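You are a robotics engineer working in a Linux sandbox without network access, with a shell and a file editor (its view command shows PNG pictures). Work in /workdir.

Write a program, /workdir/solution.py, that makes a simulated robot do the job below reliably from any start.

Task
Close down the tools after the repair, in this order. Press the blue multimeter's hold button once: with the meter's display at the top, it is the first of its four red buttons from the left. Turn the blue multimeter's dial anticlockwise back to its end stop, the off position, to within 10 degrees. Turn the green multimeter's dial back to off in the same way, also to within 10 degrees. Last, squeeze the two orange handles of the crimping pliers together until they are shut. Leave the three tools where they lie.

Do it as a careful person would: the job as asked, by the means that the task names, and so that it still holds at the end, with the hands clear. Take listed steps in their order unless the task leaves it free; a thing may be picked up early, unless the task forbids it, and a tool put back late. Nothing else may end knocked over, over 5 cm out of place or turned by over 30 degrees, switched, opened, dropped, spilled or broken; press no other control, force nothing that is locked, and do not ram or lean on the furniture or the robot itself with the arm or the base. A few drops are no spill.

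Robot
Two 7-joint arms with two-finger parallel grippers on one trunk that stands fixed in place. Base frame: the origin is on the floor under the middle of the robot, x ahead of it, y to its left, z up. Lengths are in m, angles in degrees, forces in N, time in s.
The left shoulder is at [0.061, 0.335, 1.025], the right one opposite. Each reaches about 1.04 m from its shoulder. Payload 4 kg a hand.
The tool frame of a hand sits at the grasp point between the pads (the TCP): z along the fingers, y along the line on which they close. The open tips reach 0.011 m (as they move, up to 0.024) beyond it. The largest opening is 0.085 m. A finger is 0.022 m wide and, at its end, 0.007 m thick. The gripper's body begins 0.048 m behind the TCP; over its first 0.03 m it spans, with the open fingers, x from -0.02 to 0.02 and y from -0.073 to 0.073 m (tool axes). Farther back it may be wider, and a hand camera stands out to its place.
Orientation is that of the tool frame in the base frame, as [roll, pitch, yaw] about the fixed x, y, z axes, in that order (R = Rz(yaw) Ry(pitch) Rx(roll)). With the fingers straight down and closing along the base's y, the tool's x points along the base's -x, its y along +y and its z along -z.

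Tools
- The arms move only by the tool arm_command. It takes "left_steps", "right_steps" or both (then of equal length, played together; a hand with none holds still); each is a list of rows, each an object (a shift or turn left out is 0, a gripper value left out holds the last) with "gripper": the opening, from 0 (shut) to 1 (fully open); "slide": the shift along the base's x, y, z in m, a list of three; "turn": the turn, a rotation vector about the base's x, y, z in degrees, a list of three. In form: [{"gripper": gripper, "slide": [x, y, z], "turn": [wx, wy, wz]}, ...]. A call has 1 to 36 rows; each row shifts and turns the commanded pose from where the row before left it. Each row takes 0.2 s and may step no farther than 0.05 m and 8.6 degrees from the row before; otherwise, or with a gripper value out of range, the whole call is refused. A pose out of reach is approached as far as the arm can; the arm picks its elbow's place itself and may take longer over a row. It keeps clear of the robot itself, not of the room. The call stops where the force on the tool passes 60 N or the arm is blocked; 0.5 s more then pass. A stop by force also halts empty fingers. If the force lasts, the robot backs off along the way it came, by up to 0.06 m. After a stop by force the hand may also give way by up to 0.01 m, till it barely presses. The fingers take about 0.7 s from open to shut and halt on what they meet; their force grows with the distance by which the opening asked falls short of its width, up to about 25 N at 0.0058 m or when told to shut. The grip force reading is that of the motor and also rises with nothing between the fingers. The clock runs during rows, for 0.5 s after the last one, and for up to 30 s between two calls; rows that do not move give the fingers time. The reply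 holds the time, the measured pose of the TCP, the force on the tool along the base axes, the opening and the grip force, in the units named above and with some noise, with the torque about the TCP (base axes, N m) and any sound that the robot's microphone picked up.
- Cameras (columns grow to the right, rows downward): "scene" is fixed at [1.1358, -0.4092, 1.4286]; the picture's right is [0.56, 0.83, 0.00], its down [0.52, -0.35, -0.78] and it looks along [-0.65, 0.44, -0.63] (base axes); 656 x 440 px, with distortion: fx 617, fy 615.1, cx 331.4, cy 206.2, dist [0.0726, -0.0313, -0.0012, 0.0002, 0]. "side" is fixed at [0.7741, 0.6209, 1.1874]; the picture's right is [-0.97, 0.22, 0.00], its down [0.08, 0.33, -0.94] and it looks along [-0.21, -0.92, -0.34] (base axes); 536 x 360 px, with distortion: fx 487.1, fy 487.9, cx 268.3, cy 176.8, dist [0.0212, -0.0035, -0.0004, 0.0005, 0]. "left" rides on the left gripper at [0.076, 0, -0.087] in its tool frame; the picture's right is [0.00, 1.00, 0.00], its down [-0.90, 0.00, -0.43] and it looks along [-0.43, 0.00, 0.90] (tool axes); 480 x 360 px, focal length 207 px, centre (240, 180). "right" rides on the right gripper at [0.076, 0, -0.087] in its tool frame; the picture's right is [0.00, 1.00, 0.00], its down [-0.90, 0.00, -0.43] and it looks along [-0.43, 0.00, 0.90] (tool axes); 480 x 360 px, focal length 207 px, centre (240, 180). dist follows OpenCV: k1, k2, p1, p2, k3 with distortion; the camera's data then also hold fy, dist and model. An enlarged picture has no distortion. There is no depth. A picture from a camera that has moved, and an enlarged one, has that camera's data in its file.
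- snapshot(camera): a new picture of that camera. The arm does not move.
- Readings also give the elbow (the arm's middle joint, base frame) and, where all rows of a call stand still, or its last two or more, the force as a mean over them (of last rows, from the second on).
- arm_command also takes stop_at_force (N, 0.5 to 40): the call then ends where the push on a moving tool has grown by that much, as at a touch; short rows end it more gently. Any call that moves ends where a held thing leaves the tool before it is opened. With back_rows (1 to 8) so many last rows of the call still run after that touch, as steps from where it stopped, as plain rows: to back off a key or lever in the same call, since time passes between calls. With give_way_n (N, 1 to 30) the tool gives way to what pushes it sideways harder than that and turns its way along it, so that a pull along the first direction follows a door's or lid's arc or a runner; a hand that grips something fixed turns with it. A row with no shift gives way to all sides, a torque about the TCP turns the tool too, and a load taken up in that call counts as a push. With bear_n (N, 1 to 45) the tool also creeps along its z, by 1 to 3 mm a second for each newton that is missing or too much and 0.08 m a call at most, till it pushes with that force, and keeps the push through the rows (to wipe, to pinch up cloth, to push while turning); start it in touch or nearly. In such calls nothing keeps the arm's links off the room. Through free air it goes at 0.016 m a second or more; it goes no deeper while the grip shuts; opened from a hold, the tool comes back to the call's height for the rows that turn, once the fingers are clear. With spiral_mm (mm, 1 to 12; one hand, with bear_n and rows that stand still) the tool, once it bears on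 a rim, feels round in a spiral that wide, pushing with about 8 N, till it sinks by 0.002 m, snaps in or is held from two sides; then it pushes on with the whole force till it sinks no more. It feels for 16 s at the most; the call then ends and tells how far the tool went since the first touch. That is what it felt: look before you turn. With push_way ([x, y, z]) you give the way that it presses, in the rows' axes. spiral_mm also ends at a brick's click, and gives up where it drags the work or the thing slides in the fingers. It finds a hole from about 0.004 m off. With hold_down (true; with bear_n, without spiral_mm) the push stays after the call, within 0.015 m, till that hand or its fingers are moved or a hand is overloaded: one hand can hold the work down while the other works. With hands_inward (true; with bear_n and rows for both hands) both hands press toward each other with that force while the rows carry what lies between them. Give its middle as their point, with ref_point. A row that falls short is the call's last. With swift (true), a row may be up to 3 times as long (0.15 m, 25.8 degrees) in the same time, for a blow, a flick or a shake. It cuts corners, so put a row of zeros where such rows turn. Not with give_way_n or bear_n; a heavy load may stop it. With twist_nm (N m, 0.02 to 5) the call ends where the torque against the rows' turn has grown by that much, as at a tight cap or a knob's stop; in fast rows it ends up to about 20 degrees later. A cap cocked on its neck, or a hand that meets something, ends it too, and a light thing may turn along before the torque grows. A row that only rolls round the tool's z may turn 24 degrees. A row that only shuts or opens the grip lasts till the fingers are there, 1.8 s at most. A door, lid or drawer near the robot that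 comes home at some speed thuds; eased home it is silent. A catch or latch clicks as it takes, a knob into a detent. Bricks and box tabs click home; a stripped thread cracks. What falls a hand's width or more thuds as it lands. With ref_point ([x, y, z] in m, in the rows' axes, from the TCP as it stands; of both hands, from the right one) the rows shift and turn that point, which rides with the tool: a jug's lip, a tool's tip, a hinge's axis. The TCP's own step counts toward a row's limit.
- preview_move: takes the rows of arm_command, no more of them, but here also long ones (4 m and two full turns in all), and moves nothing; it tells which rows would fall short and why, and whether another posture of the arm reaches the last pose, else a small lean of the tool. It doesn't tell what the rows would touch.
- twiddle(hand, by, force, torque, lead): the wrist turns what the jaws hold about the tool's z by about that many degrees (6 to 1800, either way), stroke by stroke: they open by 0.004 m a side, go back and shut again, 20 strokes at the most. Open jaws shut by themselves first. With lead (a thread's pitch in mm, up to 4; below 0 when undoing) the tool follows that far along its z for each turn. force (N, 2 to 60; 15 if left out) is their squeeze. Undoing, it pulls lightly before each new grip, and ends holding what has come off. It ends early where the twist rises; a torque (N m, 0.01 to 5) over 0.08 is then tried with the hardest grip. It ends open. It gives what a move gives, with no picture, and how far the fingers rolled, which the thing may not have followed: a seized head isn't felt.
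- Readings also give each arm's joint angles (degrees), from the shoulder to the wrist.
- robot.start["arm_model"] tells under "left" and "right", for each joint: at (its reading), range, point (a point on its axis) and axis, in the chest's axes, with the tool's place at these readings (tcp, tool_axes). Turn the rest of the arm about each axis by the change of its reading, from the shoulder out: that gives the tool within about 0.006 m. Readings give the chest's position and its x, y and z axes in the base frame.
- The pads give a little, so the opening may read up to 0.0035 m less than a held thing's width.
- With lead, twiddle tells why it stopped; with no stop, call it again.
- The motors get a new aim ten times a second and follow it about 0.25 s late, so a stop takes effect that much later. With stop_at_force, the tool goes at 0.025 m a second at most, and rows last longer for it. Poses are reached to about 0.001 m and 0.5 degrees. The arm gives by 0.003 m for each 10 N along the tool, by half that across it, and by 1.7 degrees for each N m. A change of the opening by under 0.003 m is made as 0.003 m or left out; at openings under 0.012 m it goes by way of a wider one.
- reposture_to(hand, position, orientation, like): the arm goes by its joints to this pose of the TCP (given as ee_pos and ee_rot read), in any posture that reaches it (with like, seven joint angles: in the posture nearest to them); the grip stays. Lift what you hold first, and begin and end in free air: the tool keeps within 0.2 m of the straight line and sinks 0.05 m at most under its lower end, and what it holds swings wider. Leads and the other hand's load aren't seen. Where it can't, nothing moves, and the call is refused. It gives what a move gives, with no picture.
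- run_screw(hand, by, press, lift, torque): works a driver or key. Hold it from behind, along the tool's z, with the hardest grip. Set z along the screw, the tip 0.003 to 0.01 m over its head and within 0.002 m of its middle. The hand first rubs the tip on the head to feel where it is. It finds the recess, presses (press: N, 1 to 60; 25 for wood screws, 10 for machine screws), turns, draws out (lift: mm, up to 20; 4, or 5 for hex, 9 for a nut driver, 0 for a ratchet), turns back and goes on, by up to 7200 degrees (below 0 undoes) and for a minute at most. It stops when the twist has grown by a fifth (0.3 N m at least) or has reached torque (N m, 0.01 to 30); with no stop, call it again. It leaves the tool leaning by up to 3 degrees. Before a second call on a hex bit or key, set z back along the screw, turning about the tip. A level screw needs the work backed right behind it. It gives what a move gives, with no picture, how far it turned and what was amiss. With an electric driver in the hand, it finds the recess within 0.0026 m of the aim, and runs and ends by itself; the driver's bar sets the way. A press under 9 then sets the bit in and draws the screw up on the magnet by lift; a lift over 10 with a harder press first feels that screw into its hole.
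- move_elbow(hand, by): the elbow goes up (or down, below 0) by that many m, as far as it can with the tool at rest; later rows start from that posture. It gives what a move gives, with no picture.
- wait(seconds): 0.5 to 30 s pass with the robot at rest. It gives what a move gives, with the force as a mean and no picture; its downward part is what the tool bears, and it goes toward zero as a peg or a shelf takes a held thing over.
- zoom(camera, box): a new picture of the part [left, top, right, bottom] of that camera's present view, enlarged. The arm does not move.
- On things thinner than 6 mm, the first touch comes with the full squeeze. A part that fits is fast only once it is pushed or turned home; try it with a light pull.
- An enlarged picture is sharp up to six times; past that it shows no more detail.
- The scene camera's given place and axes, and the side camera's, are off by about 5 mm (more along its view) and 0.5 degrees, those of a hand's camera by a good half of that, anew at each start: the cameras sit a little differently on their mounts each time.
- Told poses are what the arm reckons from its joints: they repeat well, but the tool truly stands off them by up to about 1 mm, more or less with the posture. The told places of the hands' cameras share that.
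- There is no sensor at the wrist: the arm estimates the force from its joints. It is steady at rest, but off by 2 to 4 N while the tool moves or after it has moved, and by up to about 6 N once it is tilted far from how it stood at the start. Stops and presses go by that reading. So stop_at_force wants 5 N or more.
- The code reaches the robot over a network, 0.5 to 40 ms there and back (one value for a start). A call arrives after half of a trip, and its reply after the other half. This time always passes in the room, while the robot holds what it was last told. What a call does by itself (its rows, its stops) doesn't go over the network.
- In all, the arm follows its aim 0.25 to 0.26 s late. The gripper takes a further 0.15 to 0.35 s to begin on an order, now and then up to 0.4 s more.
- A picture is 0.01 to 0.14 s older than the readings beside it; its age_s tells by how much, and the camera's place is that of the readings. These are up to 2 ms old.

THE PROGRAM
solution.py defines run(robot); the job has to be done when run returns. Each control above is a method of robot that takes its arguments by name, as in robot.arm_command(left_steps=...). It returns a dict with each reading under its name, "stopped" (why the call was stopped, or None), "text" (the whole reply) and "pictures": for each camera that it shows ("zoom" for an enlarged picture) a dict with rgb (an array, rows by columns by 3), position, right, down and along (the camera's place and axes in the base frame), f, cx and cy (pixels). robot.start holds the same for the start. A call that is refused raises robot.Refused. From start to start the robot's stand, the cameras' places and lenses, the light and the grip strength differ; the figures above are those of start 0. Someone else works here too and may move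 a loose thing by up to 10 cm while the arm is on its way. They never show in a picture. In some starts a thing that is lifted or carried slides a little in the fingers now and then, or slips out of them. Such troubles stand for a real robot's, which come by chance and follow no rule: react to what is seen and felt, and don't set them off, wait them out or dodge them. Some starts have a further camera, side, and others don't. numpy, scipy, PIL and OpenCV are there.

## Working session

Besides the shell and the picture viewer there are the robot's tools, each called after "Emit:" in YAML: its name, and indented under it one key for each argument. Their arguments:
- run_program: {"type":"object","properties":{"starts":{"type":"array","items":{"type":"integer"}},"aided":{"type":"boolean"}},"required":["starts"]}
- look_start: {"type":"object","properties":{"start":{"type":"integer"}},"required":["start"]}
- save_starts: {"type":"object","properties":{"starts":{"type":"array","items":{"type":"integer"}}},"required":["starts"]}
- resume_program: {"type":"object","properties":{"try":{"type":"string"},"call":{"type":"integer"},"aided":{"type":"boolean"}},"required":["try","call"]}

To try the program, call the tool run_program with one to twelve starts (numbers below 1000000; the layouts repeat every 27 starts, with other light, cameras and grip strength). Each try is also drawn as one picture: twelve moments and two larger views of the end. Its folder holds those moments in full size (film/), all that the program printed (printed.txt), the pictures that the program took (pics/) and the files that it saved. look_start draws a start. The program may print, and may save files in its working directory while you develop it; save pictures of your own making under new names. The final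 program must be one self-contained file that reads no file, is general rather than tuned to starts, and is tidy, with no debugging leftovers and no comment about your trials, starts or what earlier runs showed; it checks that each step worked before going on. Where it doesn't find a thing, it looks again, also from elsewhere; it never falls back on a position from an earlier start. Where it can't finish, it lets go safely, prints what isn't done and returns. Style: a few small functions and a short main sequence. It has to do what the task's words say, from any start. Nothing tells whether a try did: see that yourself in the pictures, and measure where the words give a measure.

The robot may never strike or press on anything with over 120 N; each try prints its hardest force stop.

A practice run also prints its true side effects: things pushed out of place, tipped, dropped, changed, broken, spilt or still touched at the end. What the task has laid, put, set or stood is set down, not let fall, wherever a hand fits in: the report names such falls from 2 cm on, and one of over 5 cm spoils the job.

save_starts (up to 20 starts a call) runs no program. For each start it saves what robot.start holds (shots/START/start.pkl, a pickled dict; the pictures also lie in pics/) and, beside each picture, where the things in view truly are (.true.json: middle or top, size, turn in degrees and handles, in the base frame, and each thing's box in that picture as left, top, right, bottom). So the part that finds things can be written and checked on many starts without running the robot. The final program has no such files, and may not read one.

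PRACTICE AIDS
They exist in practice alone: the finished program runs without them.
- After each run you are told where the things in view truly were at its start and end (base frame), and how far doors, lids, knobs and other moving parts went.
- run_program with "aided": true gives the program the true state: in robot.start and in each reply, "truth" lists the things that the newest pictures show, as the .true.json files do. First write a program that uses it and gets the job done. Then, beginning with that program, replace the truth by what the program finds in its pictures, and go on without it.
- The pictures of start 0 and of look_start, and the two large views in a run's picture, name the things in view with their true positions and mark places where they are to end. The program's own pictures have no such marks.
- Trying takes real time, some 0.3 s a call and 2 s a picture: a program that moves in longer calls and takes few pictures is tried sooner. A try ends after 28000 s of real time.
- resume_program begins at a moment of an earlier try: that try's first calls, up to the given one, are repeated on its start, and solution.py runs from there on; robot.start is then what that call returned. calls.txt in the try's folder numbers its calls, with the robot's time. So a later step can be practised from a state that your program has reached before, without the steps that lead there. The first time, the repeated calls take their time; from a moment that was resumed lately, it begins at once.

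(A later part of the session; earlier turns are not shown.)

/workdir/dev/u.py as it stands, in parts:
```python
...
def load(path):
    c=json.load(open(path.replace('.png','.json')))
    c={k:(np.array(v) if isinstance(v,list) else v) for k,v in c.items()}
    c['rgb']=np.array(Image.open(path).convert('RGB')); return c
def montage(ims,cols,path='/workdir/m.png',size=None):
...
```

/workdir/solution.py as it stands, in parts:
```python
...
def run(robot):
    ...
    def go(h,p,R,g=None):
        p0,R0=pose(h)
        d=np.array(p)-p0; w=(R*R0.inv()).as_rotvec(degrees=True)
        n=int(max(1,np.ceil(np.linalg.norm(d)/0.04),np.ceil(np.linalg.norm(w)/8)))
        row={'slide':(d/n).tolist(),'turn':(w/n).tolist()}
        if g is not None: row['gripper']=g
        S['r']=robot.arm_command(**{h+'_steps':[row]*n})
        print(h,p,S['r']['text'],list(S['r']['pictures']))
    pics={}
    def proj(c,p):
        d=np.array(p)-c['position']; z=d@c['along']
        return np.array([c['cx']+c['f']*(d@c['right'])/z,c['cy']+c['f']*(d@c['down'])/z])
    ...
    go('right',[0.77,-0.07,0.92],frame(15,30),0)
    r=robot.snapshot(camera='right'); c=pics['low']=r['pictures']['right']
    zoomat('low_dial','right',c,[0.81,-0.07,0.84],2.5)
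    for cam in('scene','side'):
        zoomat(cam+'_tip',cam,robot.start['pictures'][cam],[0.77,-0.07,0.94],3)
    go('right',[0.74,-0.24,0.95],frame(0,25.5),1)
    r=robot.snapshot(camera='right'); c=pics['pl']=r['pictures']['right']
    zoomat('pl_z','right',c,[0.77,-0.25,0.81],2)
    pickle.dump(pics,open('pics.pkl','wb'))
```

View /workdir/m.png

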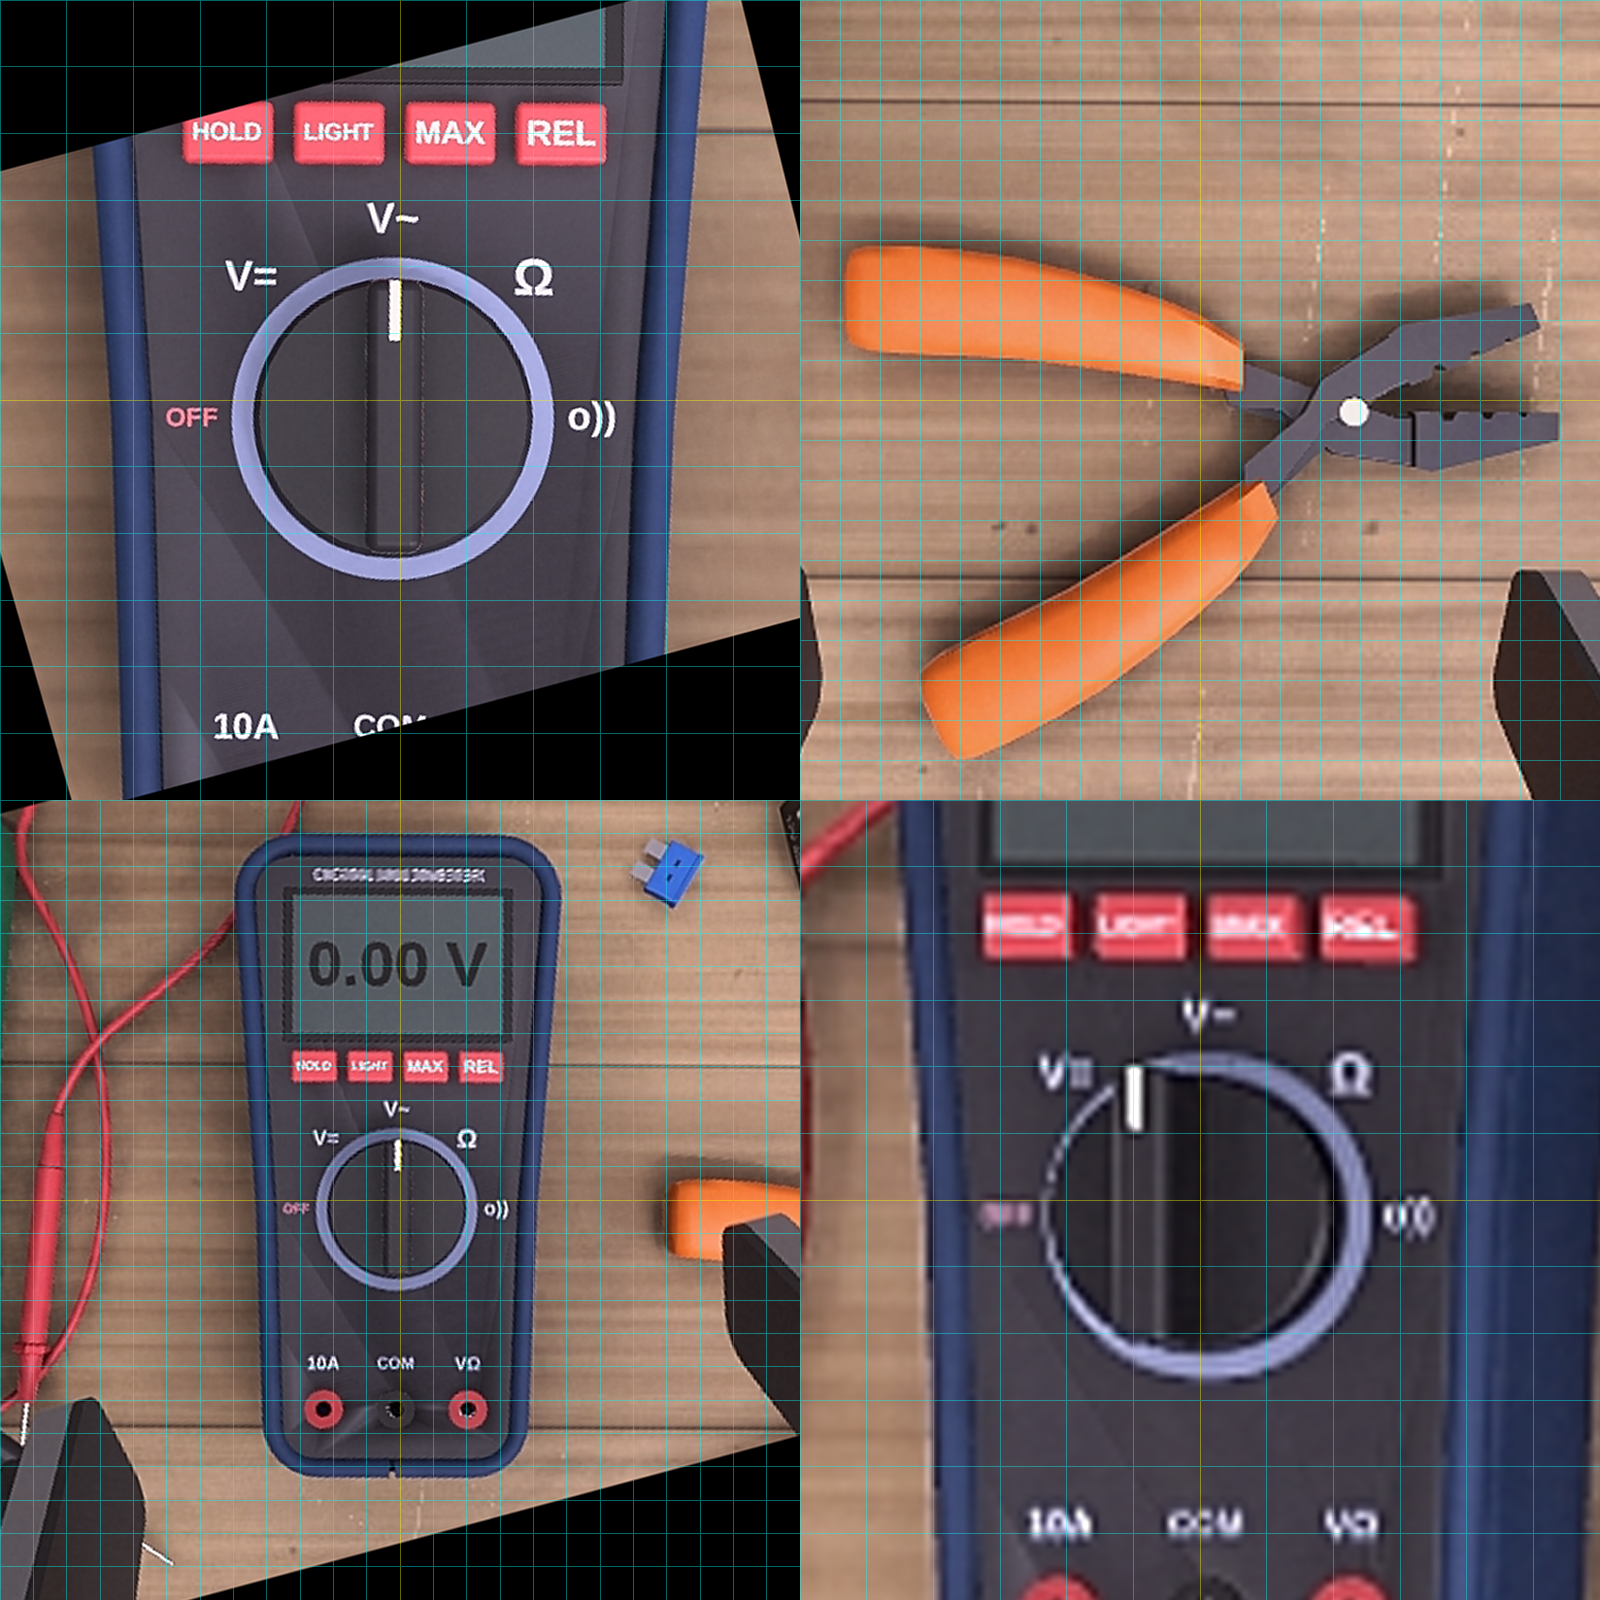

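```bash
cd /workdir && cat > dev/head.py <<'E'
import numpy as np, pickle
from scipy.spatial.transform import Rotation as Rot

def frame(az, tilt, roll=0):
    return Rot.from_euler('z', az, degrees=True)*Rot.from_euler('x', roll, degrees=True)*Rot.from_euler('y', -tilt, degrees=True)*Rot.from_euler('x',180,degrees=True)
def tipz(w): return 0.024-0.0572+np.sqrt(0.0572**2-(w/2-0.0058)**2)
class D:
    def __init__(s,robot):
        s.robot=robot; s.r=robot.start; s.pics={}; s.T={}; s.note(s.r); s.cams={}
    def note(s,r):
        for t in r.get('truth',[]): s.T[t['name']]=t
    def pose(s,h):
        return np.array(s.r[h+'_ee_pos']), Rot.from_euler('xyz',s.r[h+'_ee_rot'],degrees=True)
    def cmd(s,h,rows,tag='',**kw):
        s.r=s.robot.arm_command(**{h+'_steps':rows},**kw); s.note(s.r)
        o='left' if h=='right' else 'right'
        print(tag,' | '.join(l.replace(h+'_','') for l in s.r['text'].split('\n') if not l.startswith((o,'chest',h+'_elbow',h+' joints allow'))),'STOP',s.r['stopped'])
        return s.r
    def go(s,h,p,R,g=None,step=0.04,**kw):
        p0,R0=s.pose(h)
        d=np.array(p)-p0; w=(R*R0.inv()).as_rotvec(degrees=True)
        n=int(max(1,np.ceil(np.linalg.norm(d)/step),np.ceil(np.linalg.norm(w)/8)))
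        row={'slide':(d/n).tolist(),'turn':(w/n).tolist()}
        if g is not None: row['gripper']=g
        return s.cmd(h,[row]*n,f'go {h} {np.round(p,4)}',**kw)
    def snap(s,name,cam):
        r=s.robot.snapshot(camera=cam); s.note(r); c=s.pics[name]=s.cams[cam]=r['pictures'][cam]
        if cam in('left','right'): c['ee']=(s.r[cam+'_ee_pos'],s.r[cam+'_ee_rot'],s.r[cam+'_width'])
        return c
    def zoomat(s,name,cam,p,k):
        if cam not in s.cams: s.snap(cam,cam)
        c=s.cams[cam]
        H,W=c['rgb'].shape[:2]
        d=np.array(p)-c['position']; z=d@c['along']
        u,v=c['cx']+c['f']*(d@c['right'])/z,c['cy']+c['f']*(d@c['down'])/z
        w,h=W/k/2,H/k/2
        u=np.clip(u,w,W-w); v=np.clip(v,h,H-h)
        r=s.robot.zoom(camera=cam,box=[int(u-w),int(v-h),int(u+w),int(v+h)]); s.note(r)
        s.pics[name]=r['pictures']['zoom']
    def save(s): pickle.dump(s.pics,open('pics.pkl','wb'))
E
cat dev/head.py > solution.py; cat >> solution.py <<'E'
def run(robot):
    d=D(robot)
    try: main(d)
    finally: d.save()
def stroke(d,h,name,az0,by,tilt,wopen,w):
    c=np.array(d.T[name]['pivot']); c[2]=0.8435
    R=frame(az0,tilt)
    corner=np.array([-0.011,0,tipz(w)])
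    fw=np.array([np.cos(np.radians(az0)),np.sin(np.radians(az0)),0])
    p=c-R.apply(corner)-fw*(0.004 if w<0.02 else 0.002)
    d.go(h,p+[0,0,0.04],R,wopen/0.085)
    d.go(h,p,R,step=0.004,stop_at_force=8)
    d.zoomat(f'{name}{az0}a','side',c+[0,0,0.01],4)
    d.cmd(h,[{'gripper':(w-0.004)/0.085}]+[{}]*2,'grip')
    p,_=d.pose(h)
    n=int(np.ceil(by/15))
    for i in range(n):
        p,_=d.pose(h)
        d.cmd(h,[{'turn':[0,0,by/n/5]}]*5,'turn',ref_point=(c-p).tolist())
        print('   ',d.T[name]['now'],d.T[name]['pivot'])
    d.zoomat(f'{name}{az0}b','scene',c+[0,0,0.01],4)
    d.cmd(h,[{'gripper':wopen/0.085}],'open')
    p,R=d.pose(h)
    d.go(h,p+[0,0,0.04],R,step=0.01)
    print('   ',d.T[name]['now'],d.T[name]['pivot'])
def main(d):
    for h in('left','right'):
        p,R=d.pose(h)
        d.go(h,p+[0.05,0,0],frame(90,0))
        d.go(h,[0.55,0.3 if h=='left' else -0.3,1.05],frame(0,10))
    b=np.array(d.T['blue multimeter hold button']['centre'])
    R=frame(5,32)
    p=b+[0,0.0015,0]-R.apply([-0.011,0,0.024])
    d.go('right',p+[0,0,0.05],R,0)
    d.go('right',p+[0,0,0.01],R,0,step=0.01)
    d.cmd('right',[{}]*3,'still')
    d.zoomat('pre','side',b,6)
    for i in range(15):
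        r=d.cmd('right',[{'slide':[0,0,-0.001]}],'down')
        print('   ',d.T['blue multimeter hold button'])
        if abs(r['right_contact_force'][2])>10: break
    d.zoomat('press','side',b,6); d.zoomat('press2','scene',b,6)
    d.go('right',p+[0,0,0.05],R,0)
    d.snap('after','right')
    stroke(d,'right','blue multimeter dial',0,45,25,0.02,0.008)
    stroke(d,'right','blue multimeter dial',-45,45,40,0.05,0.038)
    d.go('right',[0.6,-0.3,1.0],frame(0,20),1)
    d.go('left',[0.78,0.11,0.95],frame(0,30))
    stroke(d,'left','green multimeter dial',-45,90,40,0.02,0.008)
    stroke(d,'left','green multimeter dial',-45,45,25,0.05,0.038)
    d.go('left',[0.78,0.11,0.95],frame(0,30))
    d.snap('after2','left')
E
```

```text
(no output)
```

Emit:
run_program:
  starts: [0]
  aided: true

```text
start 0: the program crashed; ended at 61 s after 53 calls; force stops 0; side effects: none; picture: runs/004_start0/film.png
truly, at the start (base frame, m): blue multimeter hold button middle [0.843, -0.045, 0.84], slid to -0.0 (shut 0.0, open 0.002); blue multimeter dial middle [0.8, -0.07, 0.843], turned to 90.0 degrees (shut 0.0, open 180.0); green multimeter dial middle [0.82, 0.11, 0.843], turned to 135.0 degrees (shut 0.0, open 180.0); crimping pliers handle middle [0.726, -0.238, 0.808], turned to 24.0 degrees (shut 0.0, open 28.0); black bench probe middle [0.715, 0.039, 0.83], turned -138.0 degrees; black lead plug middle [0.751, 0.11, 0.842], turned -90.0 degrees; red lead plug middle [0.751, 0.088, 0.842], turned -90.0 degrees; crimping pliers middle [0.783, -0.252, 0.808], turned -90.0 degrees; red bench probe middle [0.775, 0.051, 0.806], turned 175.0 degrees; black bench lead middle [0.806, 0.155, 0.831]
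truly, at the end (base frame, m): blue multimeter hold button middle [0.842, -0.046, 0.84], slid to -0.0 (shut 0.0, open 0.002); blue multimeter dial middle [0.799, -0.072, 0.843], turned to 0.5 degrees (shut 0.0, open 180.0); green multimeter dial middle [0.82, 0.11, 0.843], turned to 135.0 degrees (shut 0.0, open 180.0); crimping pliers handle middle [0.726, -0.238, 0.808], turned to 24.0 degrees (shut 0.0, open 28.0); crimping pliers middle [0.783, -0.252, 0.808], turned -90.0 degrees; black bench probe middle [0.715, 0.039, 0.83], turned -138.0 degrees; black lead plug middle [0.751, 0.11, 0.842], turned -90.0 degrees; red lead plug middle [0.751, 0.088, 0.842], turned -90.0 degrees; blue multimeter rel button middle [0.842, -0.096, 0.84], slid to -0.0 (shut 0.0, open 0.002); relay middle [0.91, -0.35, 0.82], turned -40.0 degrees; blue multimeter max button middle [0.842, -0.08, 0.84], slid to -0.0 (shut 0.0, open 0.002); blue multimeter middle [0.816, -0.072, 0.819], turned -89.0 degrees; blue multimeter light button middle [0.842, -0.063, 0.84], slid to -0.0 (shut 0.0, open 0.002); relay middle [0.93, -0.22, 0.82], turned -76.0 degrees; blue ring lug middle [0.891, -0.476, 0.803], turned -85.0 degrees; red bench probe middle [0.775, 0.05, 0.806], turned 175.0 degrees
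truly, parts that move: blue multimeter hold button slides from 0 (shut) to 2 (open) mm: -0 at the start, -0 to 1.5 on the way, -0 at the end; blue multimeter dial turns from 0 (shut) to 180 (open) degrees: 90 at the start, 0.5 to 90.1 on the way, 0.5 at the end; green multimeter dial turns from 0 (shut) to 180 (open) degrees: 135 at the start, 135 to 135 on the way, 135 at the end; crimping pliers handle turns from 0 (shut) to 28 (open) degrees: 24 at the start, 24 to 24 on the way, 24 at the end; green multimeter max button slides from 0 (shut) to 2 (open) mm: -0 at the start, -0 to -0 on the way, -0 at the end; green multimeter light button slides from 0 (shut) to 2 (open) mm: -0 at the start, -0 to -0 on the way, -0 at the end; green multimeter rel button slides from 0 (shut) to 2 (open) mm: -0 at the start, -0 to -0 on the way, -0 at the end; green multimeter hold button slides from 0 (shut) to 2 (open) mm: -0 at the start, -0 to -0 on the way, -0 at the end
 -0.2] | moment: [0.09, -0.12, -0.04] | width: 0.0503 | finger_force: 0.1 | joint angles: [21.6, 49.5, -8.2, 70.6, 46.6, 30.3, -59.4] STOP None
    0.5 [0.799, -0.072, 0.84]
go right [ 0.6 -0.3  1. ] time_s: 58.2 | ee_pos: [0.6006, -0.2998, 1.0005] | ee_rot: [179.9, -20.1, 0.0] | contact_force: [-0.2, -1.1, -0.3] | moment: [0.03, 0.03, -0.23] | width: 0.085 | finger_force: 0.1 | joint angles: [-18.2, 24.0, -31.9, 92.5, 21.2, 48.4, -20.8] STOP None
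go left [0.78 0.11 0.95] time_s: 59.0 | ee_pos: [0.4863, 0.1046, 1.0691] | ee_rot: [179.9, 0.2, 107.6] | contact_force: [-0.1, -0.7, -0.8] | moment: [0.0, 0.0, -0.05] | width: 0.085 | finger_force: 0.0 | joint angles: [-4.9, 61.8, -111.4, 70.8, 67.6, 117.1, 175.6] | left hand out of reach, approached as far as the arm can: row 1 (row 1: joint 6, 7 at its end (1 is at the shoulder); short by 0.022 m and 8.0 degrees) STOP None
go left [0.8122 0.1178 0.9089] time_s: 60.5 | ee_pos: [0.4863, 0.1046, 1.0675] | ee_rot: [179.5, 0.4, 107.1] | contact_force: [0.4, -0.5, -1.4] | moment: [-0.08, 0.13, -0.13] | width: 0.0195 | finger_force: 0.1 | joint angles: [-4.9, 62.3, -112.2, 71.6, 68.4, 117.4, 175.4] | left hand out of reach, approached as far as the arm can: row 1 (row 1: joint 6, 7 at its end (1 is at the shoulder); short by 0.018 m and 7.0 degrees) STOP None
Traceback (most recent call last):
  File "solution.py", line 43, in run
    try: main(d)
         ~~~~^^^
  File "solution.py", line 89, in main
    stroke(d,'left','green multimeter dial',-45,90,40,0.02,0.008)
    ~~~~~~^^^^^^^^^^^^^^^^^^^^^^^^^^^^^^^^^^^^^^^^^^^^^^^^^^^^^^^
  File "solution.py", line 52, in stroke
    d.go(h,p,R,step=0.004,stop_at_force=8)
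    ~~~~^^^^^^^^^^^^^^^^^^^^^^^^^^^^^^^^^^
  File "solution.py", line 25, in go
    return s.cmd(h,[row]*n,f'go {h} {np.round(p,4)}',**kw)
           ~~~~~^^^^^^^^^^^^^^^^^^^^^^^^^^^^^^^^^^^^^^^^^^
  File "solution.py", line 15, in cmd
    s.r=s.robot.arm_command(**{h+'_steps':rows},**kw); s.note(s.r)
        ~~~~~~~~~~~~~~~~~~~^^^^^^^^^^^^^^^^^^^^^^^^^^
Refused: the rows must be a list of 1 to 36 entries
```

```bash
cd /workdir && sed -e 's/joint angles/q/; s/contact_force/F/; s/finger_force/ff/; s/ STOP None//' runs/004_start0/printed.txt | grep -v "'name'" | head -60 | cut -c1-300; python3 -c "
from dev.u import *
P=pickle.load(open('runs/004_start0/pics.pkl','rb'))
ks=[k for k in P if k not in('side','scene')]; print(ks)
montage([P[k]['rgb'] for k in ks],3,size=(540,360))"
```

```text
go left [0.4975 0.1039 1.0715] time_s: 2.9 | ee_pos: [0.4875, 0.1044, 1.071] | ee_rot: [179.9, 0.3, 108.1] | F: [-0.3, -1.8, -1.8] | moment: [0.06, -0.07, -0.15] | width: 0.085 | ff: 0.0 | q: [-4.8, 61.7, -111.6, 70.3, 67.8, 117.4, 175.4] | left hand out of reach, approached as far as the arm can: r
go left [0.55 0.3  1.05] time_s: 3.7 | ee_pos: [0.4865, 0.1049, 1.0701] | ee_rot: [179.9, 0.3, 107.6] | F: [-0.8, -1.4, -1.3] | moment: [-0.01, -0.1, -0.11] | width: 0.085 | ff: 0.1 | q: [-4.9, 61.8, -111.6, 70.7, 67.7, 117.3, 175.6] | left hand out of reach, approached as far as the arm can: row 1 
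go right [ 0.5014 -0.3026  1.0278] time_s: 6.6 | ee_pos: [0.5019, -0.3028, 1.0284] | ee_rot: [-179.9, 0.0, 89.9] | F: [-1.1, -0.2, 0.6] | moment: [-0.01, -0.2, -0.15] | width: 0.085 | ff: 0.1 | q: [-29.2, 27.4, -50.9, 84.8, 21.3, 78.1, 67.0]
go right [ 0.55 -0.3   1.05] time_s: 9.6 | ee_pos: [0.5502, -0.3005, 1.0494] | ee_rot: [-180.0, -9.9, -0.2] | F: [-1.1, -2.0, 1.1] | moment: [0.15, -0.08, -0.05] | width: 0.085 | ff: 0.0 | q: [-16.5, 20.9, -29.3, 83.9, 12.7, 68.3, -14.2]
go right [ 0.8396 -0.0438  0.9162] time_s: 12.3 | ee_pos: [0.8392, -0.0433, 0.916] | ee_rot: [179.8, -32.0, 5.4] | F: [-0.8, 0.0, 1.2] | moment: [-0.28, -0.07, -0.3] | width: 0.0 | ff: 15.6 | q: [18.5, 61.2, -18.0, 39.9, 32.6, 52.2, -31.7]
go right [ 0.8396 -0.0438  0.8762] time_s: 13.6 | ee_pos: [0.8395, -0.0444, 0.8763] | ee_rot: [179.8, -32.1, 5.4] | F: [-1.1, -0.8, 1.9] | moment: [-0.03, 0.17, -0.1] | width: 0.0 | ff: 15.3 | q: [17.9, 63.0, -18.3, 43.7, 35.3, 47.2, -34.8]
still time_s: 14.8 | ee_pos: [0.8393, -0.0443, 0.8766] | ee_rot: [179.8, -32.1, 5.4] | F: [-0.9, -1.4, 1.8] | mean force: [-0.86, -1.43, 1.81] | moment: [0.06, 0.19, -0.09] | width: 0.0 | ff: 15.2 | q: [17.9, 63.0, -18.3, 43.8, 35.2, 47.2, -34.8]
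down time_s: 15.6 | ee_pos: [0.8393, -0.0442, 0.8755] | ee_rot: [179.8, -32.1, 5.4] | F: [-0.6, -1.7, 1.9] | moment: [0.04, 0.26, -0.08] | width: 0.0 | ff: 15.3 | q: [17.9, 63.0, -18.2, 43.9, 35.3, 47.0, -34.9]
down time_s: 16.4 | ee_pos: [0.8393, -0.0441, 0.8743] | ee_rot: [179.8, -32.1, 5.4] | F: [-0.6, -1.1, 1.9] | moment: [-0.02, 0.24, -0.12] | width: 0.0 | ff: 15.2 | q: [17.9, 63.1, -18.2, 44.0, 35.3, 46.9, -34.9]
down time_s: 17.1 | ee_pos: [0.8392, -0.0442, 0.8731] | ee_rot: [179.8, -32.1, 5.4] | F: [-0.3, 0.2, 1.7] | moment: [-0.22, 0.28, -0.22] | width: 0.0 | ff: 15.2 | q: [17.9, 63.1, -18.1, 44.1, 35.3, 46.7, -35.0]
down time_s: 18.0 | ee_pos: [0.8391, -0.0443, 0.872] | ee_rot: [179.8, -32.1, 5.4] | F: [-0.7, 0.3, 1.8] | moment: [-0.2, 0.29, -0.23] | width: 0.0 | ff: 15.2 | q: [17.9, 63.2, -18.1, 44.1, 35.3, 46.6, -35.1]
down time_s: 18.8 | ee_pos: [0.8389, -0.0442, 0.8711] | ee_rot: [179.8, -32.1, 5.4] | F: [-1.1, -0.1, 0.7] | moment: [-0.16, 0.14, -0.18] | width: 0.0 | ff: 15.4 | q: [17.9, 63.2, -18.0, 44.2, 35.3, 46.5, -35.1]
down time_s: 19.5 | ee_pos: [0.8389, -0.0442, 0.8712] | ee_rot: [179.8, -32.1, 5.4] | F: [-1.2, -0.1, 0.7] | moment: [-0.15, 0.13, -0.18] | width: 0.0 | ff: 15.1 | q: [17.9, 63.2, -18.0, 44.2, 35.3, 46.5, -35.1]
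down time_s: 20.3 | ee_pos: [0.839, -0.0442, 0.8698] | ee_rot: [179.8, -32.1, 5.4] | F: [-1.1, -0.4, 0.9] | moment: [-0.14, 0.15, -0.2] | width: 0.0 | ff: 15.0 | q: [17.9, 63.3, -18.0, 44.3, 35.4, 46.4, -35.2]
down time_s: 21.0 | ee_pos: [0.839, -0.0444, 0.8686] | ee_rot: [179.8, -32.1, 5.4] | F: [-2.1, -1.5, 1.2] | moment: [-0.04, 0.08, -0.09] | width: 0.0 | ff: 15.1 | q: [18.0, 63.3, -17.9, 44.4, 35.4, 46.2, -35.3]
down time_s: 21.8 | ee_pos: [0.8388, -0.0444, 0.8677] | ee_rot: [179.8, -32.1, 5.4] | F: [-1.6, -1.3, 2.2] | moment: [-0.04, 0.19, -0.09] | width: 0.0 | ff: 15.0 | q: [18.0, 63.4, -17.9, 44.5, 35.4, 46.1, -35.3]
down time_s: 22.5 | ee_pos: [0.8391, -0.0441, 0.8664] | ee_rot: [179.8, -32.1, 5.4] | F: [-1.3, -0.3, 1.2] | moment: [-0.14, 0.17, -0.19] | width: 0.0 | ff: 15.1 | q: [18.0, 63.4, -17.8, 44.6, 35.4, 45.9, -35.4]
down time_s: 23.3 | ee_pos: [0.8392, -0.0436, 0.8652] | ee_rot: [179.8, -32.1, 5.4] | F: [-1.6, -1.3, 1.8] | moment: [0.02, 0.16, -0.1] | width: 0.0 | ff: 15.5 | q: [18.0, 63.6, -17.8, 44.4, 35.4, 45.9, -35.4]
down time_s: 24.0 | ee_pos: [0.8392, -0.0442, 0.865] | ee_rot: [179.8, -32.2, 5.4] | F: [-1.9, -1.4, 2.4] | moment: [0.02, 0.08, -0.09] | width: 0.0 | ff: 14.8 | q: [18.0, 63.6, -17.8, 44.6, 35.4, 45.7, -35.5]
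down time_s: 24.9 | ee_pos: [0.8395, -0.0441, 0.8643] | ee_rot: [179.8, -32.1, 5.4] | F: [-2.0, -1.5, 2.9] | moment: [0.01, 0.08, -0.09] | width: 0.0 | ff: 15.2 | q: [18.0, 63.6, -17.7, 44.6, 35.4, 45.7, -35.5]
down time_s: 25.6 | ee_pos: [0.8392, -0.0442, 0.8634] | ee_rot: [179.8, -32.2, 5.4] | F: [-2.0, -1.2, 3.6] | moment: [-0.06, 0.12, -0.15] | width: 0.0 | ff: 14.7 | q: [18.0, 63.7, -17.7, 44.7, 35.5, 45.5, -35.6] | heard: click
down time_s: 26.4 | ee_pos: [0.8392, -0.0442, 0.8633] | ee_rot: [179.8, -32.2, 5.4] | F: [-2.4, -1.3, 4.4] | moment: [-0.06, 0.12, -0.16] | width: 0.0 | ff: 14.9 | q: [18.0, 63.6, -17.7, 44.7, 35.5, 45.5, -35.6]
go right [ 0.8396 -0.0438  0.9162] time_s: 27.5 | ee_pos: [0.8391, -0.043, 0.9137] | ee_rot: [180.0, -31.9, 4.8] | F: [-1.2, 0.6, -0.4] | moment: [-0.3, -0.29, -0.33] | width: 0.0 | ff: 15.2 | q: [18.3, 61.5, -18.8, 39.9, 33.5, 52.2, -32.5]
go right [ 0.7958 -0.07    0.9099] time_s: 29.0 | ee_pos: [0.7966, -0.0708, 0.9097] | ee_rot: [-179.8, -24.8, -0.2] | F: [-0.8, -0.1, 1.0] | moment: [-0.35, 0.02, -0.19] | width: 0.0199 | ff: 0.1 | q: [16.8, 58.1, -18.8, 44.7, 30.5, 58.0, -35.7]
go right [ 0.7958 -0.07    0.8699] time_s: 31.5 | ee_pos: [0.796, -0.0702, 0.8706] | ee_rot: [179.9, -25.3, -0.1] | F: [-1.1, -0.5, 1.8] | moment: [-0.15, 0.01, -0.19] | width: 0.0199 | ff: 0.1 | q: [17.2, 59.6, -17.1, 48.8, 31.5, 52.4, -38.2]
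grip time_s: 33.1 | ee_pos: [0.7959, -0.0699, 0.8711] | ee_rot: [179.9, -25.3, -0.1] | F: [-1.4, -1.4, 1.8] | mean force: [-1.27, -1.02, 1.82] | moment: [0.02, -0.04, -0.15] | width: 0.0086 | ff: 19.2 | q: [17.2, 59.6, -17.1, 48.8, 31.5, 52.4, -38.2]
turn time_s: 34.7 | ee_pos: [0.7959, -0.0707, 0.8709] | ee_rot: [179.8, -25.4, 15.0] | F: [-0.7, -1.3, 1.3] | moment: [-0.05, 0.02, -0.17] | width: 0.0086 | ff: 19.4 | q: [11.0, 59.3, -25.5, 52.0, 32.6, 48.7, -21.8]
    75.1 [0.8, -0.071, 0.84]
turn time_s: 36.2 | ee_pos: [0.7958, -0.0718, 0.8709] | ee_rot: [179.7, -25.5, 30.2] | F: [0.8, 0.5, 1.5] | moment: [-0.09, -0.03, -0.17] | width: 0.0086 | ff: 19.2 | q: [5.3, 61.0, -33.5, 51.5, 31.5, 49.0, -2.5]
    59.9 [0.8, -0.071, 0.84]
turn time_s: 37.8 | ee_pos: [0.7964, -0.0726, 0.8709] | ee_rot: [-180.0, -25.3, 45.2] | F: [-2.0, 0.4, 2.4] | moment: [-0.11, -0.18, -0.23] | width: 0.0086 | ff: 19.3 | q: [1.5, 64.9, -41.3, 45.9, 29.9, 54.7, 17.9] | heard: click
    44.9 [0.799, -0.071, 0.84]
open time_s: 39.0 | ee_pos: [0.7967, -0.0738, 0.8701] | ee_rot: [180.0, -25.2, 45.2] | F: [-1.1, 0.9, 1.4] | mean force: [-1.03, 0.54, 2.2] | moment: [-0.32, -0.26, -0.27] | width: 0.0199 | ff: 0.2 | q: [1.4, 64.9, -41.3, 45.9, 29.9, 54.6, 18.0]
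go right [ 0.7967 -0.0738  0.9101] time_s: 40.5 | ee_pos: [0.7967, -0.0726, 0.9106] | ee_rot: [-180.0, -25.3, 45.2] | F: [-2.0, -0.4, -1.1] | moment: [-0.11, -0.28, -0.23] | width: 0.0199 | ff: 0.0 | q: [2.2, 62.8, -41.7, 42.2, 28.6, 59.6, 18.8]
    44.8 [0.799, -0.071, 0.84]
go right [ 0.7933 -0.0653  0.9078] time_s: 43.7 | ee_pos: [0.793, -0.0653, 0.9088] | ee_rot: [-180.0, -39.8, -45.4] | F: [-1.1, 0.6, -0.1] | moment: [-0.33, -0.24, -0.07] | width: 0.0499 | ff: 0.1 | q: [34.7, 74.1, 4.5, 14.4, 34.8, 84.2, -80.6]
go right [ 0.7933 -0.0653  0.8678] time_s: 46.4 | ee_pos: [0.793, -0.0661, 0.8671] | ee_rot: [179.8, -39.8, -44.8] | F: [-1.4, -0.9, -0.5] | moment: [-0.17, -0.24, -0.11] | width: 0.0499 | ff: 0.1 | q: [35.0, 74.2, 5.0, 22.0, 35.1, 77.8, -84.6]
grip time_s: 48.5 | ee_pos: [0.7931, -0.0656, 0.8671] | ee_rot: [-179.9, -40.3, -45.0] | F: [-0.2, -0.8, -0.8] | mean force: [-0.44, -0.74, -0.89] | moment: [-0.17, 0.11, -0.21] | width: 0.0402 | ff: 24.3 | q: [35.2, 74.0, 5.3, 22.8, 35.4, 77.2, -85.3]
turn time_s: 50.1 | ee_pos: [0.792, -0.0676, 0.8671] | ee_rot: [180.0, -40.0, -30.0] | F: [-1.2, 0.6, 1.1] | moment: [-0.13, -0.13, -0.18] | width: 0.0402 | ff: 25.0 | q: [33.5, 62.5, 2.2, 48.8, 41.1, 55.8, -82.7]
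    30.8 [0.799, -0.072, 0.84]
turn time_s: 51.6 | ee_pos: [0.791, -0.069, 0.8673] | ee_rot: [-179.9, -40.2, -14.9] | F: [-1.8, 0.3, 0.2] | moment: [-0.3, 0.06, -0.31] | width: 0.0402 | ff: 24.3 | q: [30.1, 56.1, 0.3, 63.7, 45.8, 38.9, -76.0]
    15.7 [0.799, -0.072, 0.84]
turn time_s: 53.2 | ee_pos: [0.7908, -0.071, 0.8671] | ee_rot: [-179.9, -40.1, 0.4] | F: [0.8, -0.1, 0.8] | moment: [-0.14, 0.15, -0.32] | width: 0.0402 | ff: 24.4 | q: [23.3, 52.3, -4.7, 72.5, 49.4, 25.7, -64.4] | heard: click
    0.5 [0.799, -0.072, 0.84]
open time_s: 54.4 | ee_pos: [0.7908, -0.071, 0.8671] | ee_rot: [-179.9, -40.1, 0.4] | F: [0.3, -0.1, 0.5] | mean force: [0.35, -0.14, 0.67] | moment: [-0.1, 0.09, -0.34] | width: 0.0503 | ff: 0.1 | q: [23.4, 52.3, -4.6, 72.5, 49.3, 25.7, -64.4]
go right [ 0.7908 -0.071   0.9071] time_s: 55.9 | ee_pos: [0.7908, -0.0718, 0.9072] | ee_rot: [-179.9, -40.1, 0.3] | F: [-1.8, -1.7, -0.2] | moment: [0.09, -0.12, -0.04] | width: 0.0503 | ff: 0.1 | q: [21.6, 49.5, -8.2, 70.6, 46.6, 30.3, -59.4]
    0.5 [0.799, -0.072, 0.84]
go right [ 0.6 -0.3  1. ] time_s: 58.2 | ee_pos: [0.6006, -0.2998, 1.0005] | ee_rot: [179.9, -20.1, 0.0] | F: [-0.2, -1.1, -0.3] | moment: [0.03, 0.03, -0.23] | width: 0.085 | ff: 0.1 | q: [-18.2, 24.0, -31.9, 92.5, 21.2, 48.4, -20.8]
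go left [0.78 0.11 0.95] time_s: 59.0 | ee_pos: [0.4863, 0.1046, 1.0691] | ee_rot: [179.9, 0.2, 107.6] | F: [-0.1, -0.7, -0.8] | moment: [0.0, 0.0, -0.05] | width: 0.085 | ff: 0.0 | q: [-4.9, 61.8, -111.4, 70.8, 67.6, 117.1, 175.6] | left hand out of reach, approached as far as the arm can: row 1 (r
go left [0.8122 0.1178 0.9089] time_s: 60.5 | ee_pos: [0.4863, 0.1046, 1.0675] | ee_rot: [179.5, 0.4, 107.1] | F: [0.4, -0.5, -1.4] | moment: [-0.08, 0.13, -0.13] | width: 0.0195 | ff: 0.1 | q: [-4.9, 62.3, -112.2, 71.6, 68.4, 117.4, 175.4] | left hand out of reach, approached as far as the arm can:
Traceback (most recent call last):
  File "solution.py", line 43, in run
    try: main(d)
         ~~~~^^^
  File "solution.py", line 89, in main
    stroke(d,'left','green multimeter dial',-45,90,40,0.02,0.008)
['pre', 'press', 'press2', 'after', 'blue multimeter dial0a', 'blue multimeter dial0b', 'blue multimeter dial-45a', 'blue multimeter dial-45b']
```

View /workdir/m.png

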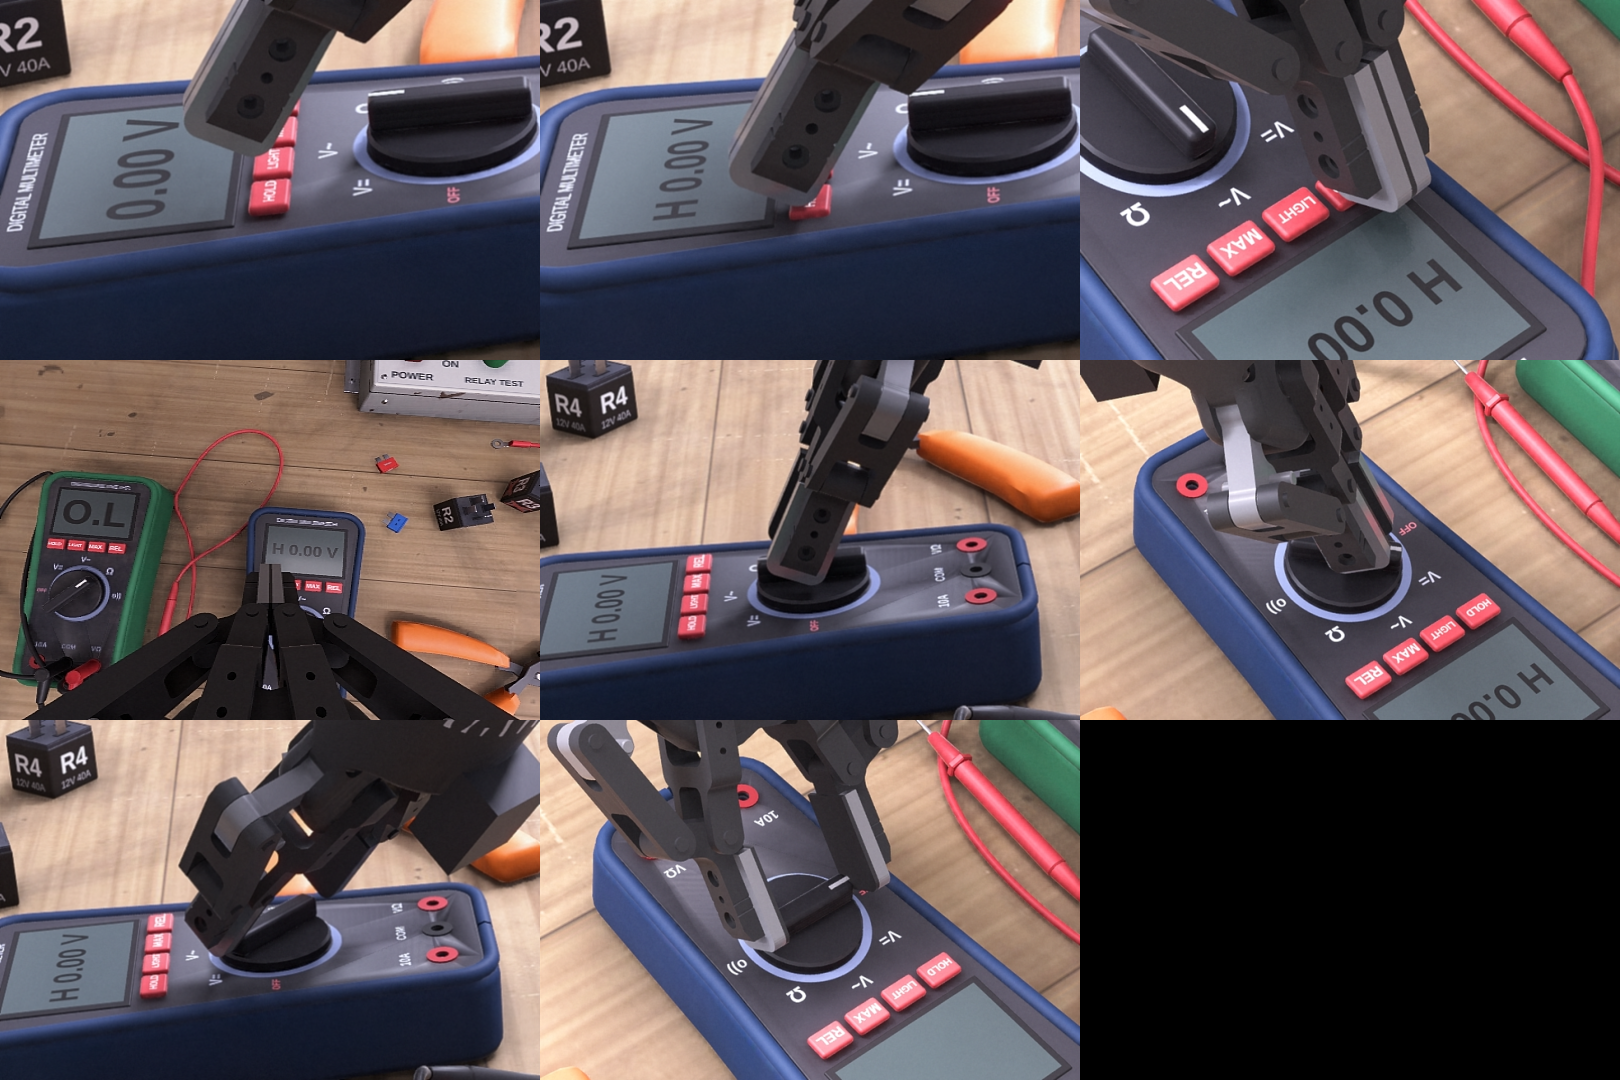

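```bash
cd /workdir && grep "'name'" runs/004_start0/printed.txt | sed 's/.*centre//' | tail -6; cat dev/head.py > solution.py; cat >> solution.py <<'E'
def run(robot):
    d=D(robot)
    try: main(d)
    finally: d.save()
def stroke(d,h,name,az0,by,tilt,wopen,w):
    c=np.array(d.T[name]['pivot']); c[2]=0.842
    R=frame(az0,tilt)
    corner=np.array([-0.011,0,tipz(w)])
    fw=np.array([np.cos(np.radians(az0)),np.sin(np.radians(az0)),0])
    p=c-R.apply(corner)-fw*(0.004 if w<0.02 else 0.002)
    d.go(h,p+[0,0,0.04],R,wopen/0.085)
    d.go(h,p,R,step=0.004,stop_at_force=8)
    d.zoomat(f'{name}{az0}{by}a','side',c+[0,0,0.03],2)
    d.cmd(h,[{'gripper':(w-0.004)/0.085}]+[{}]*2,'grip')
    p,_=d.pose(h)
    n=int(np.ceil(by/4))
    r=d.cmd(h,[{'turn':[0,0,by/n]}]*n,'turn',ref_point=(c-p).tolist())
    print({k:v for k,v in r.items() if k not in('text','truth')})
    print('   ',d.T[name]['now'],d.T[name]['pivot'])
    d.zoomat(f'{name}{az0}{by}b','scene',c+[0,0,0.01],3)
    d.zoomat(f'{name}{az0}{by}c','side',c+[0,0,0.03],2)
    d.cmd(h,[{'gripper':wopen/0.085}],'open')
    p,R=d.pose(h)
    d.go(h,p+[0,0,0.04],R,step=0.01)
    print('   ',d.T[name]['now'],d.T[name]['pivot'])
def main(d):
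    for h in('left','right'):
        p,R=d.pose(h)
        d.go(h,p+[0.05,0,0],frame(90 if h=='right' else -90,0))
        d.go(h,[0.55,0.3 if h=='left' else -0.3,1.05],frame(0,10))
    d.go('left',[0.78,0.11,0.95],frame(0,30))
    d.snap('before','left')
    stroke(d,'left','green multimeter dial',-45,90,38,0.02,0.008)
    stroke(d,'left','green multimeter dial',-45,45,25,0.05,0.038)
    d.go('left',[0.78,0.11,0.95],frame(0,30))
    d.snap('after2','left')
    d.go('left',[0.55,0.3,1.05],frame(0,10))
    h='right'; N='crimping pliers handle'
    d.go(h,[0.74,-0.24,0.95],frame(0,25.5),1)
    d.snap('pl0',h)
    piv=np.array(d.T[N]['pivot']); a=np.radians(102); ax=np.array([np.cos(a),np.sin(a),0])
    p=piv+ax*0.038; p[2]=0.804+tipz(0.085)
    R=frame(-78,0)
    d.go(h,p+[0,0,0.05],R,1)
    d.snap('pl1',h)
    d.go(h,p,R,step=0.004,stop_at_force=8)
    d.zoomat('pl2','side',p,3)
    w0=0.085
    for w in np.arange(0.08,0.03,-0.005):
        r=d.cmd(h,[{'gripper':w/0.085,'slide':[0,0,tipz(w)-tipz(w0)]},{},{}],f'sq {w}'); w0=w
        print('   ',d.T[N])
        if r[h+'_width']>w+0.008: break
    d.zoomat('pl3','side',p,3)
    d.snap('pl4',h)
    d.cmd(h,[{'gripper':0},{},{}],f'sq 0')
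    print('   ',d.T[N])
    d.cmd(h,[{'gripper':0.9},{},{}],f'open')
    print('   ',d.T[N])
    d.go(h,p+[0,0,0.06],R,1)
    d.go(h,[0.74,-0.24,0.95],frame(0,25.5),1)
    d.snap('pl5',h)
    d.zoomat('pl6',h,p,2)
    r=d.robot.wait(seconds=20); d.note(r)
    print('   ',d.T[N])
E
```

```text
': [0.843, -0.045, 0.84], 'moves': 'slides', 'axis': [0.0, 0.0, -1.0], 'now': -0.0, 'shut_open': [0.0, 0.002]}
': [0.843, -0.045, 0.84], 'moves': 'slides', 'axis': [0.0, 0.0, -1.0], 'now': -0.0, 'shut_open': [0.0, 0.002]}
': [0.843, -0.045, 0.84], 'moves': 'slides', 'axis': [0.0, 0.0, -1.0], 'now': 0.0002, 'shut_open': [0.0, 0.002]}
': [0.843, -0.045, 0.839], 'moves': 'slides', 'axis': [0.0, 0.0, -1.0], 'now': 0.0008, 'shut_open': [0.0, 0.002]}
': [0.843, -0.045, 0.838], 'moves': 'slides', 'axis': [0.0, 0.0, -1.0], 'now': 0.0015, 'shut_open': [0.0, 0.002]}
': [0.843, -0.045, 0.838], 'moves': 'slides', 'axis': [0.0, 0.0, -1.0], 'now': 0.0015, 'shut_open': [0.0, 0.002]}
```

Emit:
run_program:
  starts: [0]
  aided: true

```text
start 0: the program ran to its end; ended at 97 s after 51 calls; force stops 0; side effects: none; picture: runs/005_start0/film.png
truly, at the start (base frame, m): blue multimeter hold button middle [0.843, -0.045, 0.84], slid to -0.0 (shut 0.0, open 0.002); blue multimeter dial middle [0.8, -0.07, 0.843], turned to 90.0 degrees (shut 0.0, open 180.0); green multimeter dial middle [0.82, 0.11, 0.843], turned to 135.0 degrees (shut 0.0, open 180.0); crimping pliers handle middle [0.726, -0.238, 0.808], turned to 24.0 degrees (shut 0.0, open 28.0); black bench probe middle [0.715, 0.039, 0.83], turned -138.0 degrees; black lead plug middle [0.751, 0.11, 0.842], turned -90.0 degrees; red lead plug middle [0.751, 0.088, 0.842], turned -90.0 degrees; crimping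 pliers middle [0.783, -0.252, 0.808], turned -90.0 degrees; red bench probe middle [0.775, 0.051, 0.806], turned 175.0 degrees; black bench lead middle [0.806, 0.155, 0.831]
truly, at the end (base frame, m): 
truly, parts that move: blue multimeter hold button slides from 0 (shut) to 2 (open) mm: -0 at the start, -0 to -0 on the way, -0 at the end; blue multimeter dial turns from 0 (shut) to 180 (open) degrees: 90 at the start, 90 to 90 on the way, 90 at the end; green multimeter dial turns from 0 (shut) to 180 (open) degrees: 135 at the start, 0.7 to 135.1 on the way, 0.7 at the end; crimping pliers handle turns from 0 (shut) to 28 (open) degrees: 24 at the start, 24 to 24 on the way, 24 at the end; green multimeter max button slides from 0 (shut) to 2 (open) mm: -0 at the start, -0 to -0 on the way, -0 at the end; green multimeter light button slides from 0 (shut) to 2 (open) mm: -0 at the start, -0 to -0 on the way, -0 at the end; green multimeter rel button slides from 0 (shut) to 2 (open) mm: -0 at the start, -0 to -0 on the way, -0 at the end; green multimeter hold button slides from 0 (shut) to 2 (open) mm: -0 at the start, -0 to -0 on the way, -0 at the end
-0.27] | width: 0.0585 | finger_force: 11.6 | joint angles: [4.7, 69.8, -6.4, 27.1, 5.8, 83.3, -85.7] STOP None
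    {'name': 'crimping pliers handle', 'centre': [0.726, -0.238, 0.808], 'moves': 'turns', 'axis': [0.0, 0.0, 1.0], 'pivot': [0.77, -0.29, 0.808], 'now': 24.0, 'shut_open': [0.0, 28.0]}
sq 0.049999999999999975 time_s: 68.8 | ee_pos: [0.7622, -0.254, 0.8249] | ee_rot: [180.0, 0.2, -78.1] | contact_force: [-1.7, -0.5, -0.7] | mean force: [-1.56, -0.45, -0.42] | moment: [-0.13, -0.24, -0.28] | width: 0.0585 | finger_force: 24.2 | joint angles: [4.7, 69.8, -6.3, 27.1, 5.8, 83.3, -85.8] STOP None
    {'name': 'crimping pliers handle', 'centre': [0.726, -0.238, 0.808], 'moves': 'turns', 'axis': [0.0, 0.0, 1.0], 'pivot': [0.77, -0.29, 0.808], 'now': 24.0, 'shut_open': [0.0, 28.0]}
sq 0 time_s: 70.0 | ee_pos: [0.7622, -0.254, 0.8249] | ee_rot: [180.0, 0.1, -78.1] | contact_force: [-1.7, -0.7, -0.8] | mean force: [-1.64, -0.59, -0.78] | moment: [-0.14, -0.24, -0.27] | width: 0.0585 | finger_force: 24.3 | joint angles: [4.8, 69.8, -6.3, 27.1, 5.9, 83.3, -85.8] STOP None
    {'name': 'crimping pliers handle', 'centre': [0.726, -0.238, 0.808], 'moves': 'turns', 'axis': [0.0, 0.0, 1.0], 'pivot': [0.77, -0.29, 0.808], 'now': 24.0, 'shut_open': [0.0, 28.0]}
open time_s: 72.3 | ee_pos: [0.762, -0.2532, 0.8252] | ee_rot: [180.0, 0.1, -78.1] | contact_force: [-1.9, 0.0, -0.4] | mean force: [-1.39, -0.36, -0.79] | moment: [-0.33, -0.28, -0.26] | width: 0.0768 | finger_force: 0.0 | joint angles: [4.8, 69.8, -6.3, 27.1, 5.8, 83.3, -85.8] STOP None
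    {'name': 'crimping pliers handle', 'centre': [0.726, -0.238, 0.808], 'moves': 'turns', 'axis': [0.0, 0.0, 1.0], 'pivot': [0.77, -0.29, 0.808], 'now': 24.0, 'shut_open': [0.0, 28.0]}
go right [ 0.7621 -0.2528  0.8747] time_s: 73.8 | ee_pos: [0.7616, -0.2533, 0.875] | ee_rot: [180.0, 0.1, -78.1] | contact_force: [-1.3, -1.3, -0.1] | moment: [-0.05, -0.35, -0.25] | width: 0.0846 | finger_force: 0.0 | joint angles: [5.2, 68.7, -6.0, 20.3, 5.5, 91.1, -85.4] STOP None
go right [ 0.74 -0.24  0.95] time_s: 76.5 | ee_pos: [0.7404, -0.2398, 0.9501] | ee_rot: [179.7, -25.4, 0.3] | contact_force: [-0.8, 0.0, 1.1] | moment: [-0.16, 0.04, -0.28] | width: 0.0846 | finger_force: 0.0 | joint angles: [-1.1, 40.8, -19.7, 73.1, 25.4, 44.9, -25.5] STOP None
    {'name': 'crimping pliers handle', 'centre': [0.726, -0.238, 0.808], 'moves': 'turns', 'axis': [0.0, 0.0, 1.0], 'pivot': [0.77, -0.29, 0.808], 'now': 24.0, 'shut_open': [0.0, 28.0]}
```

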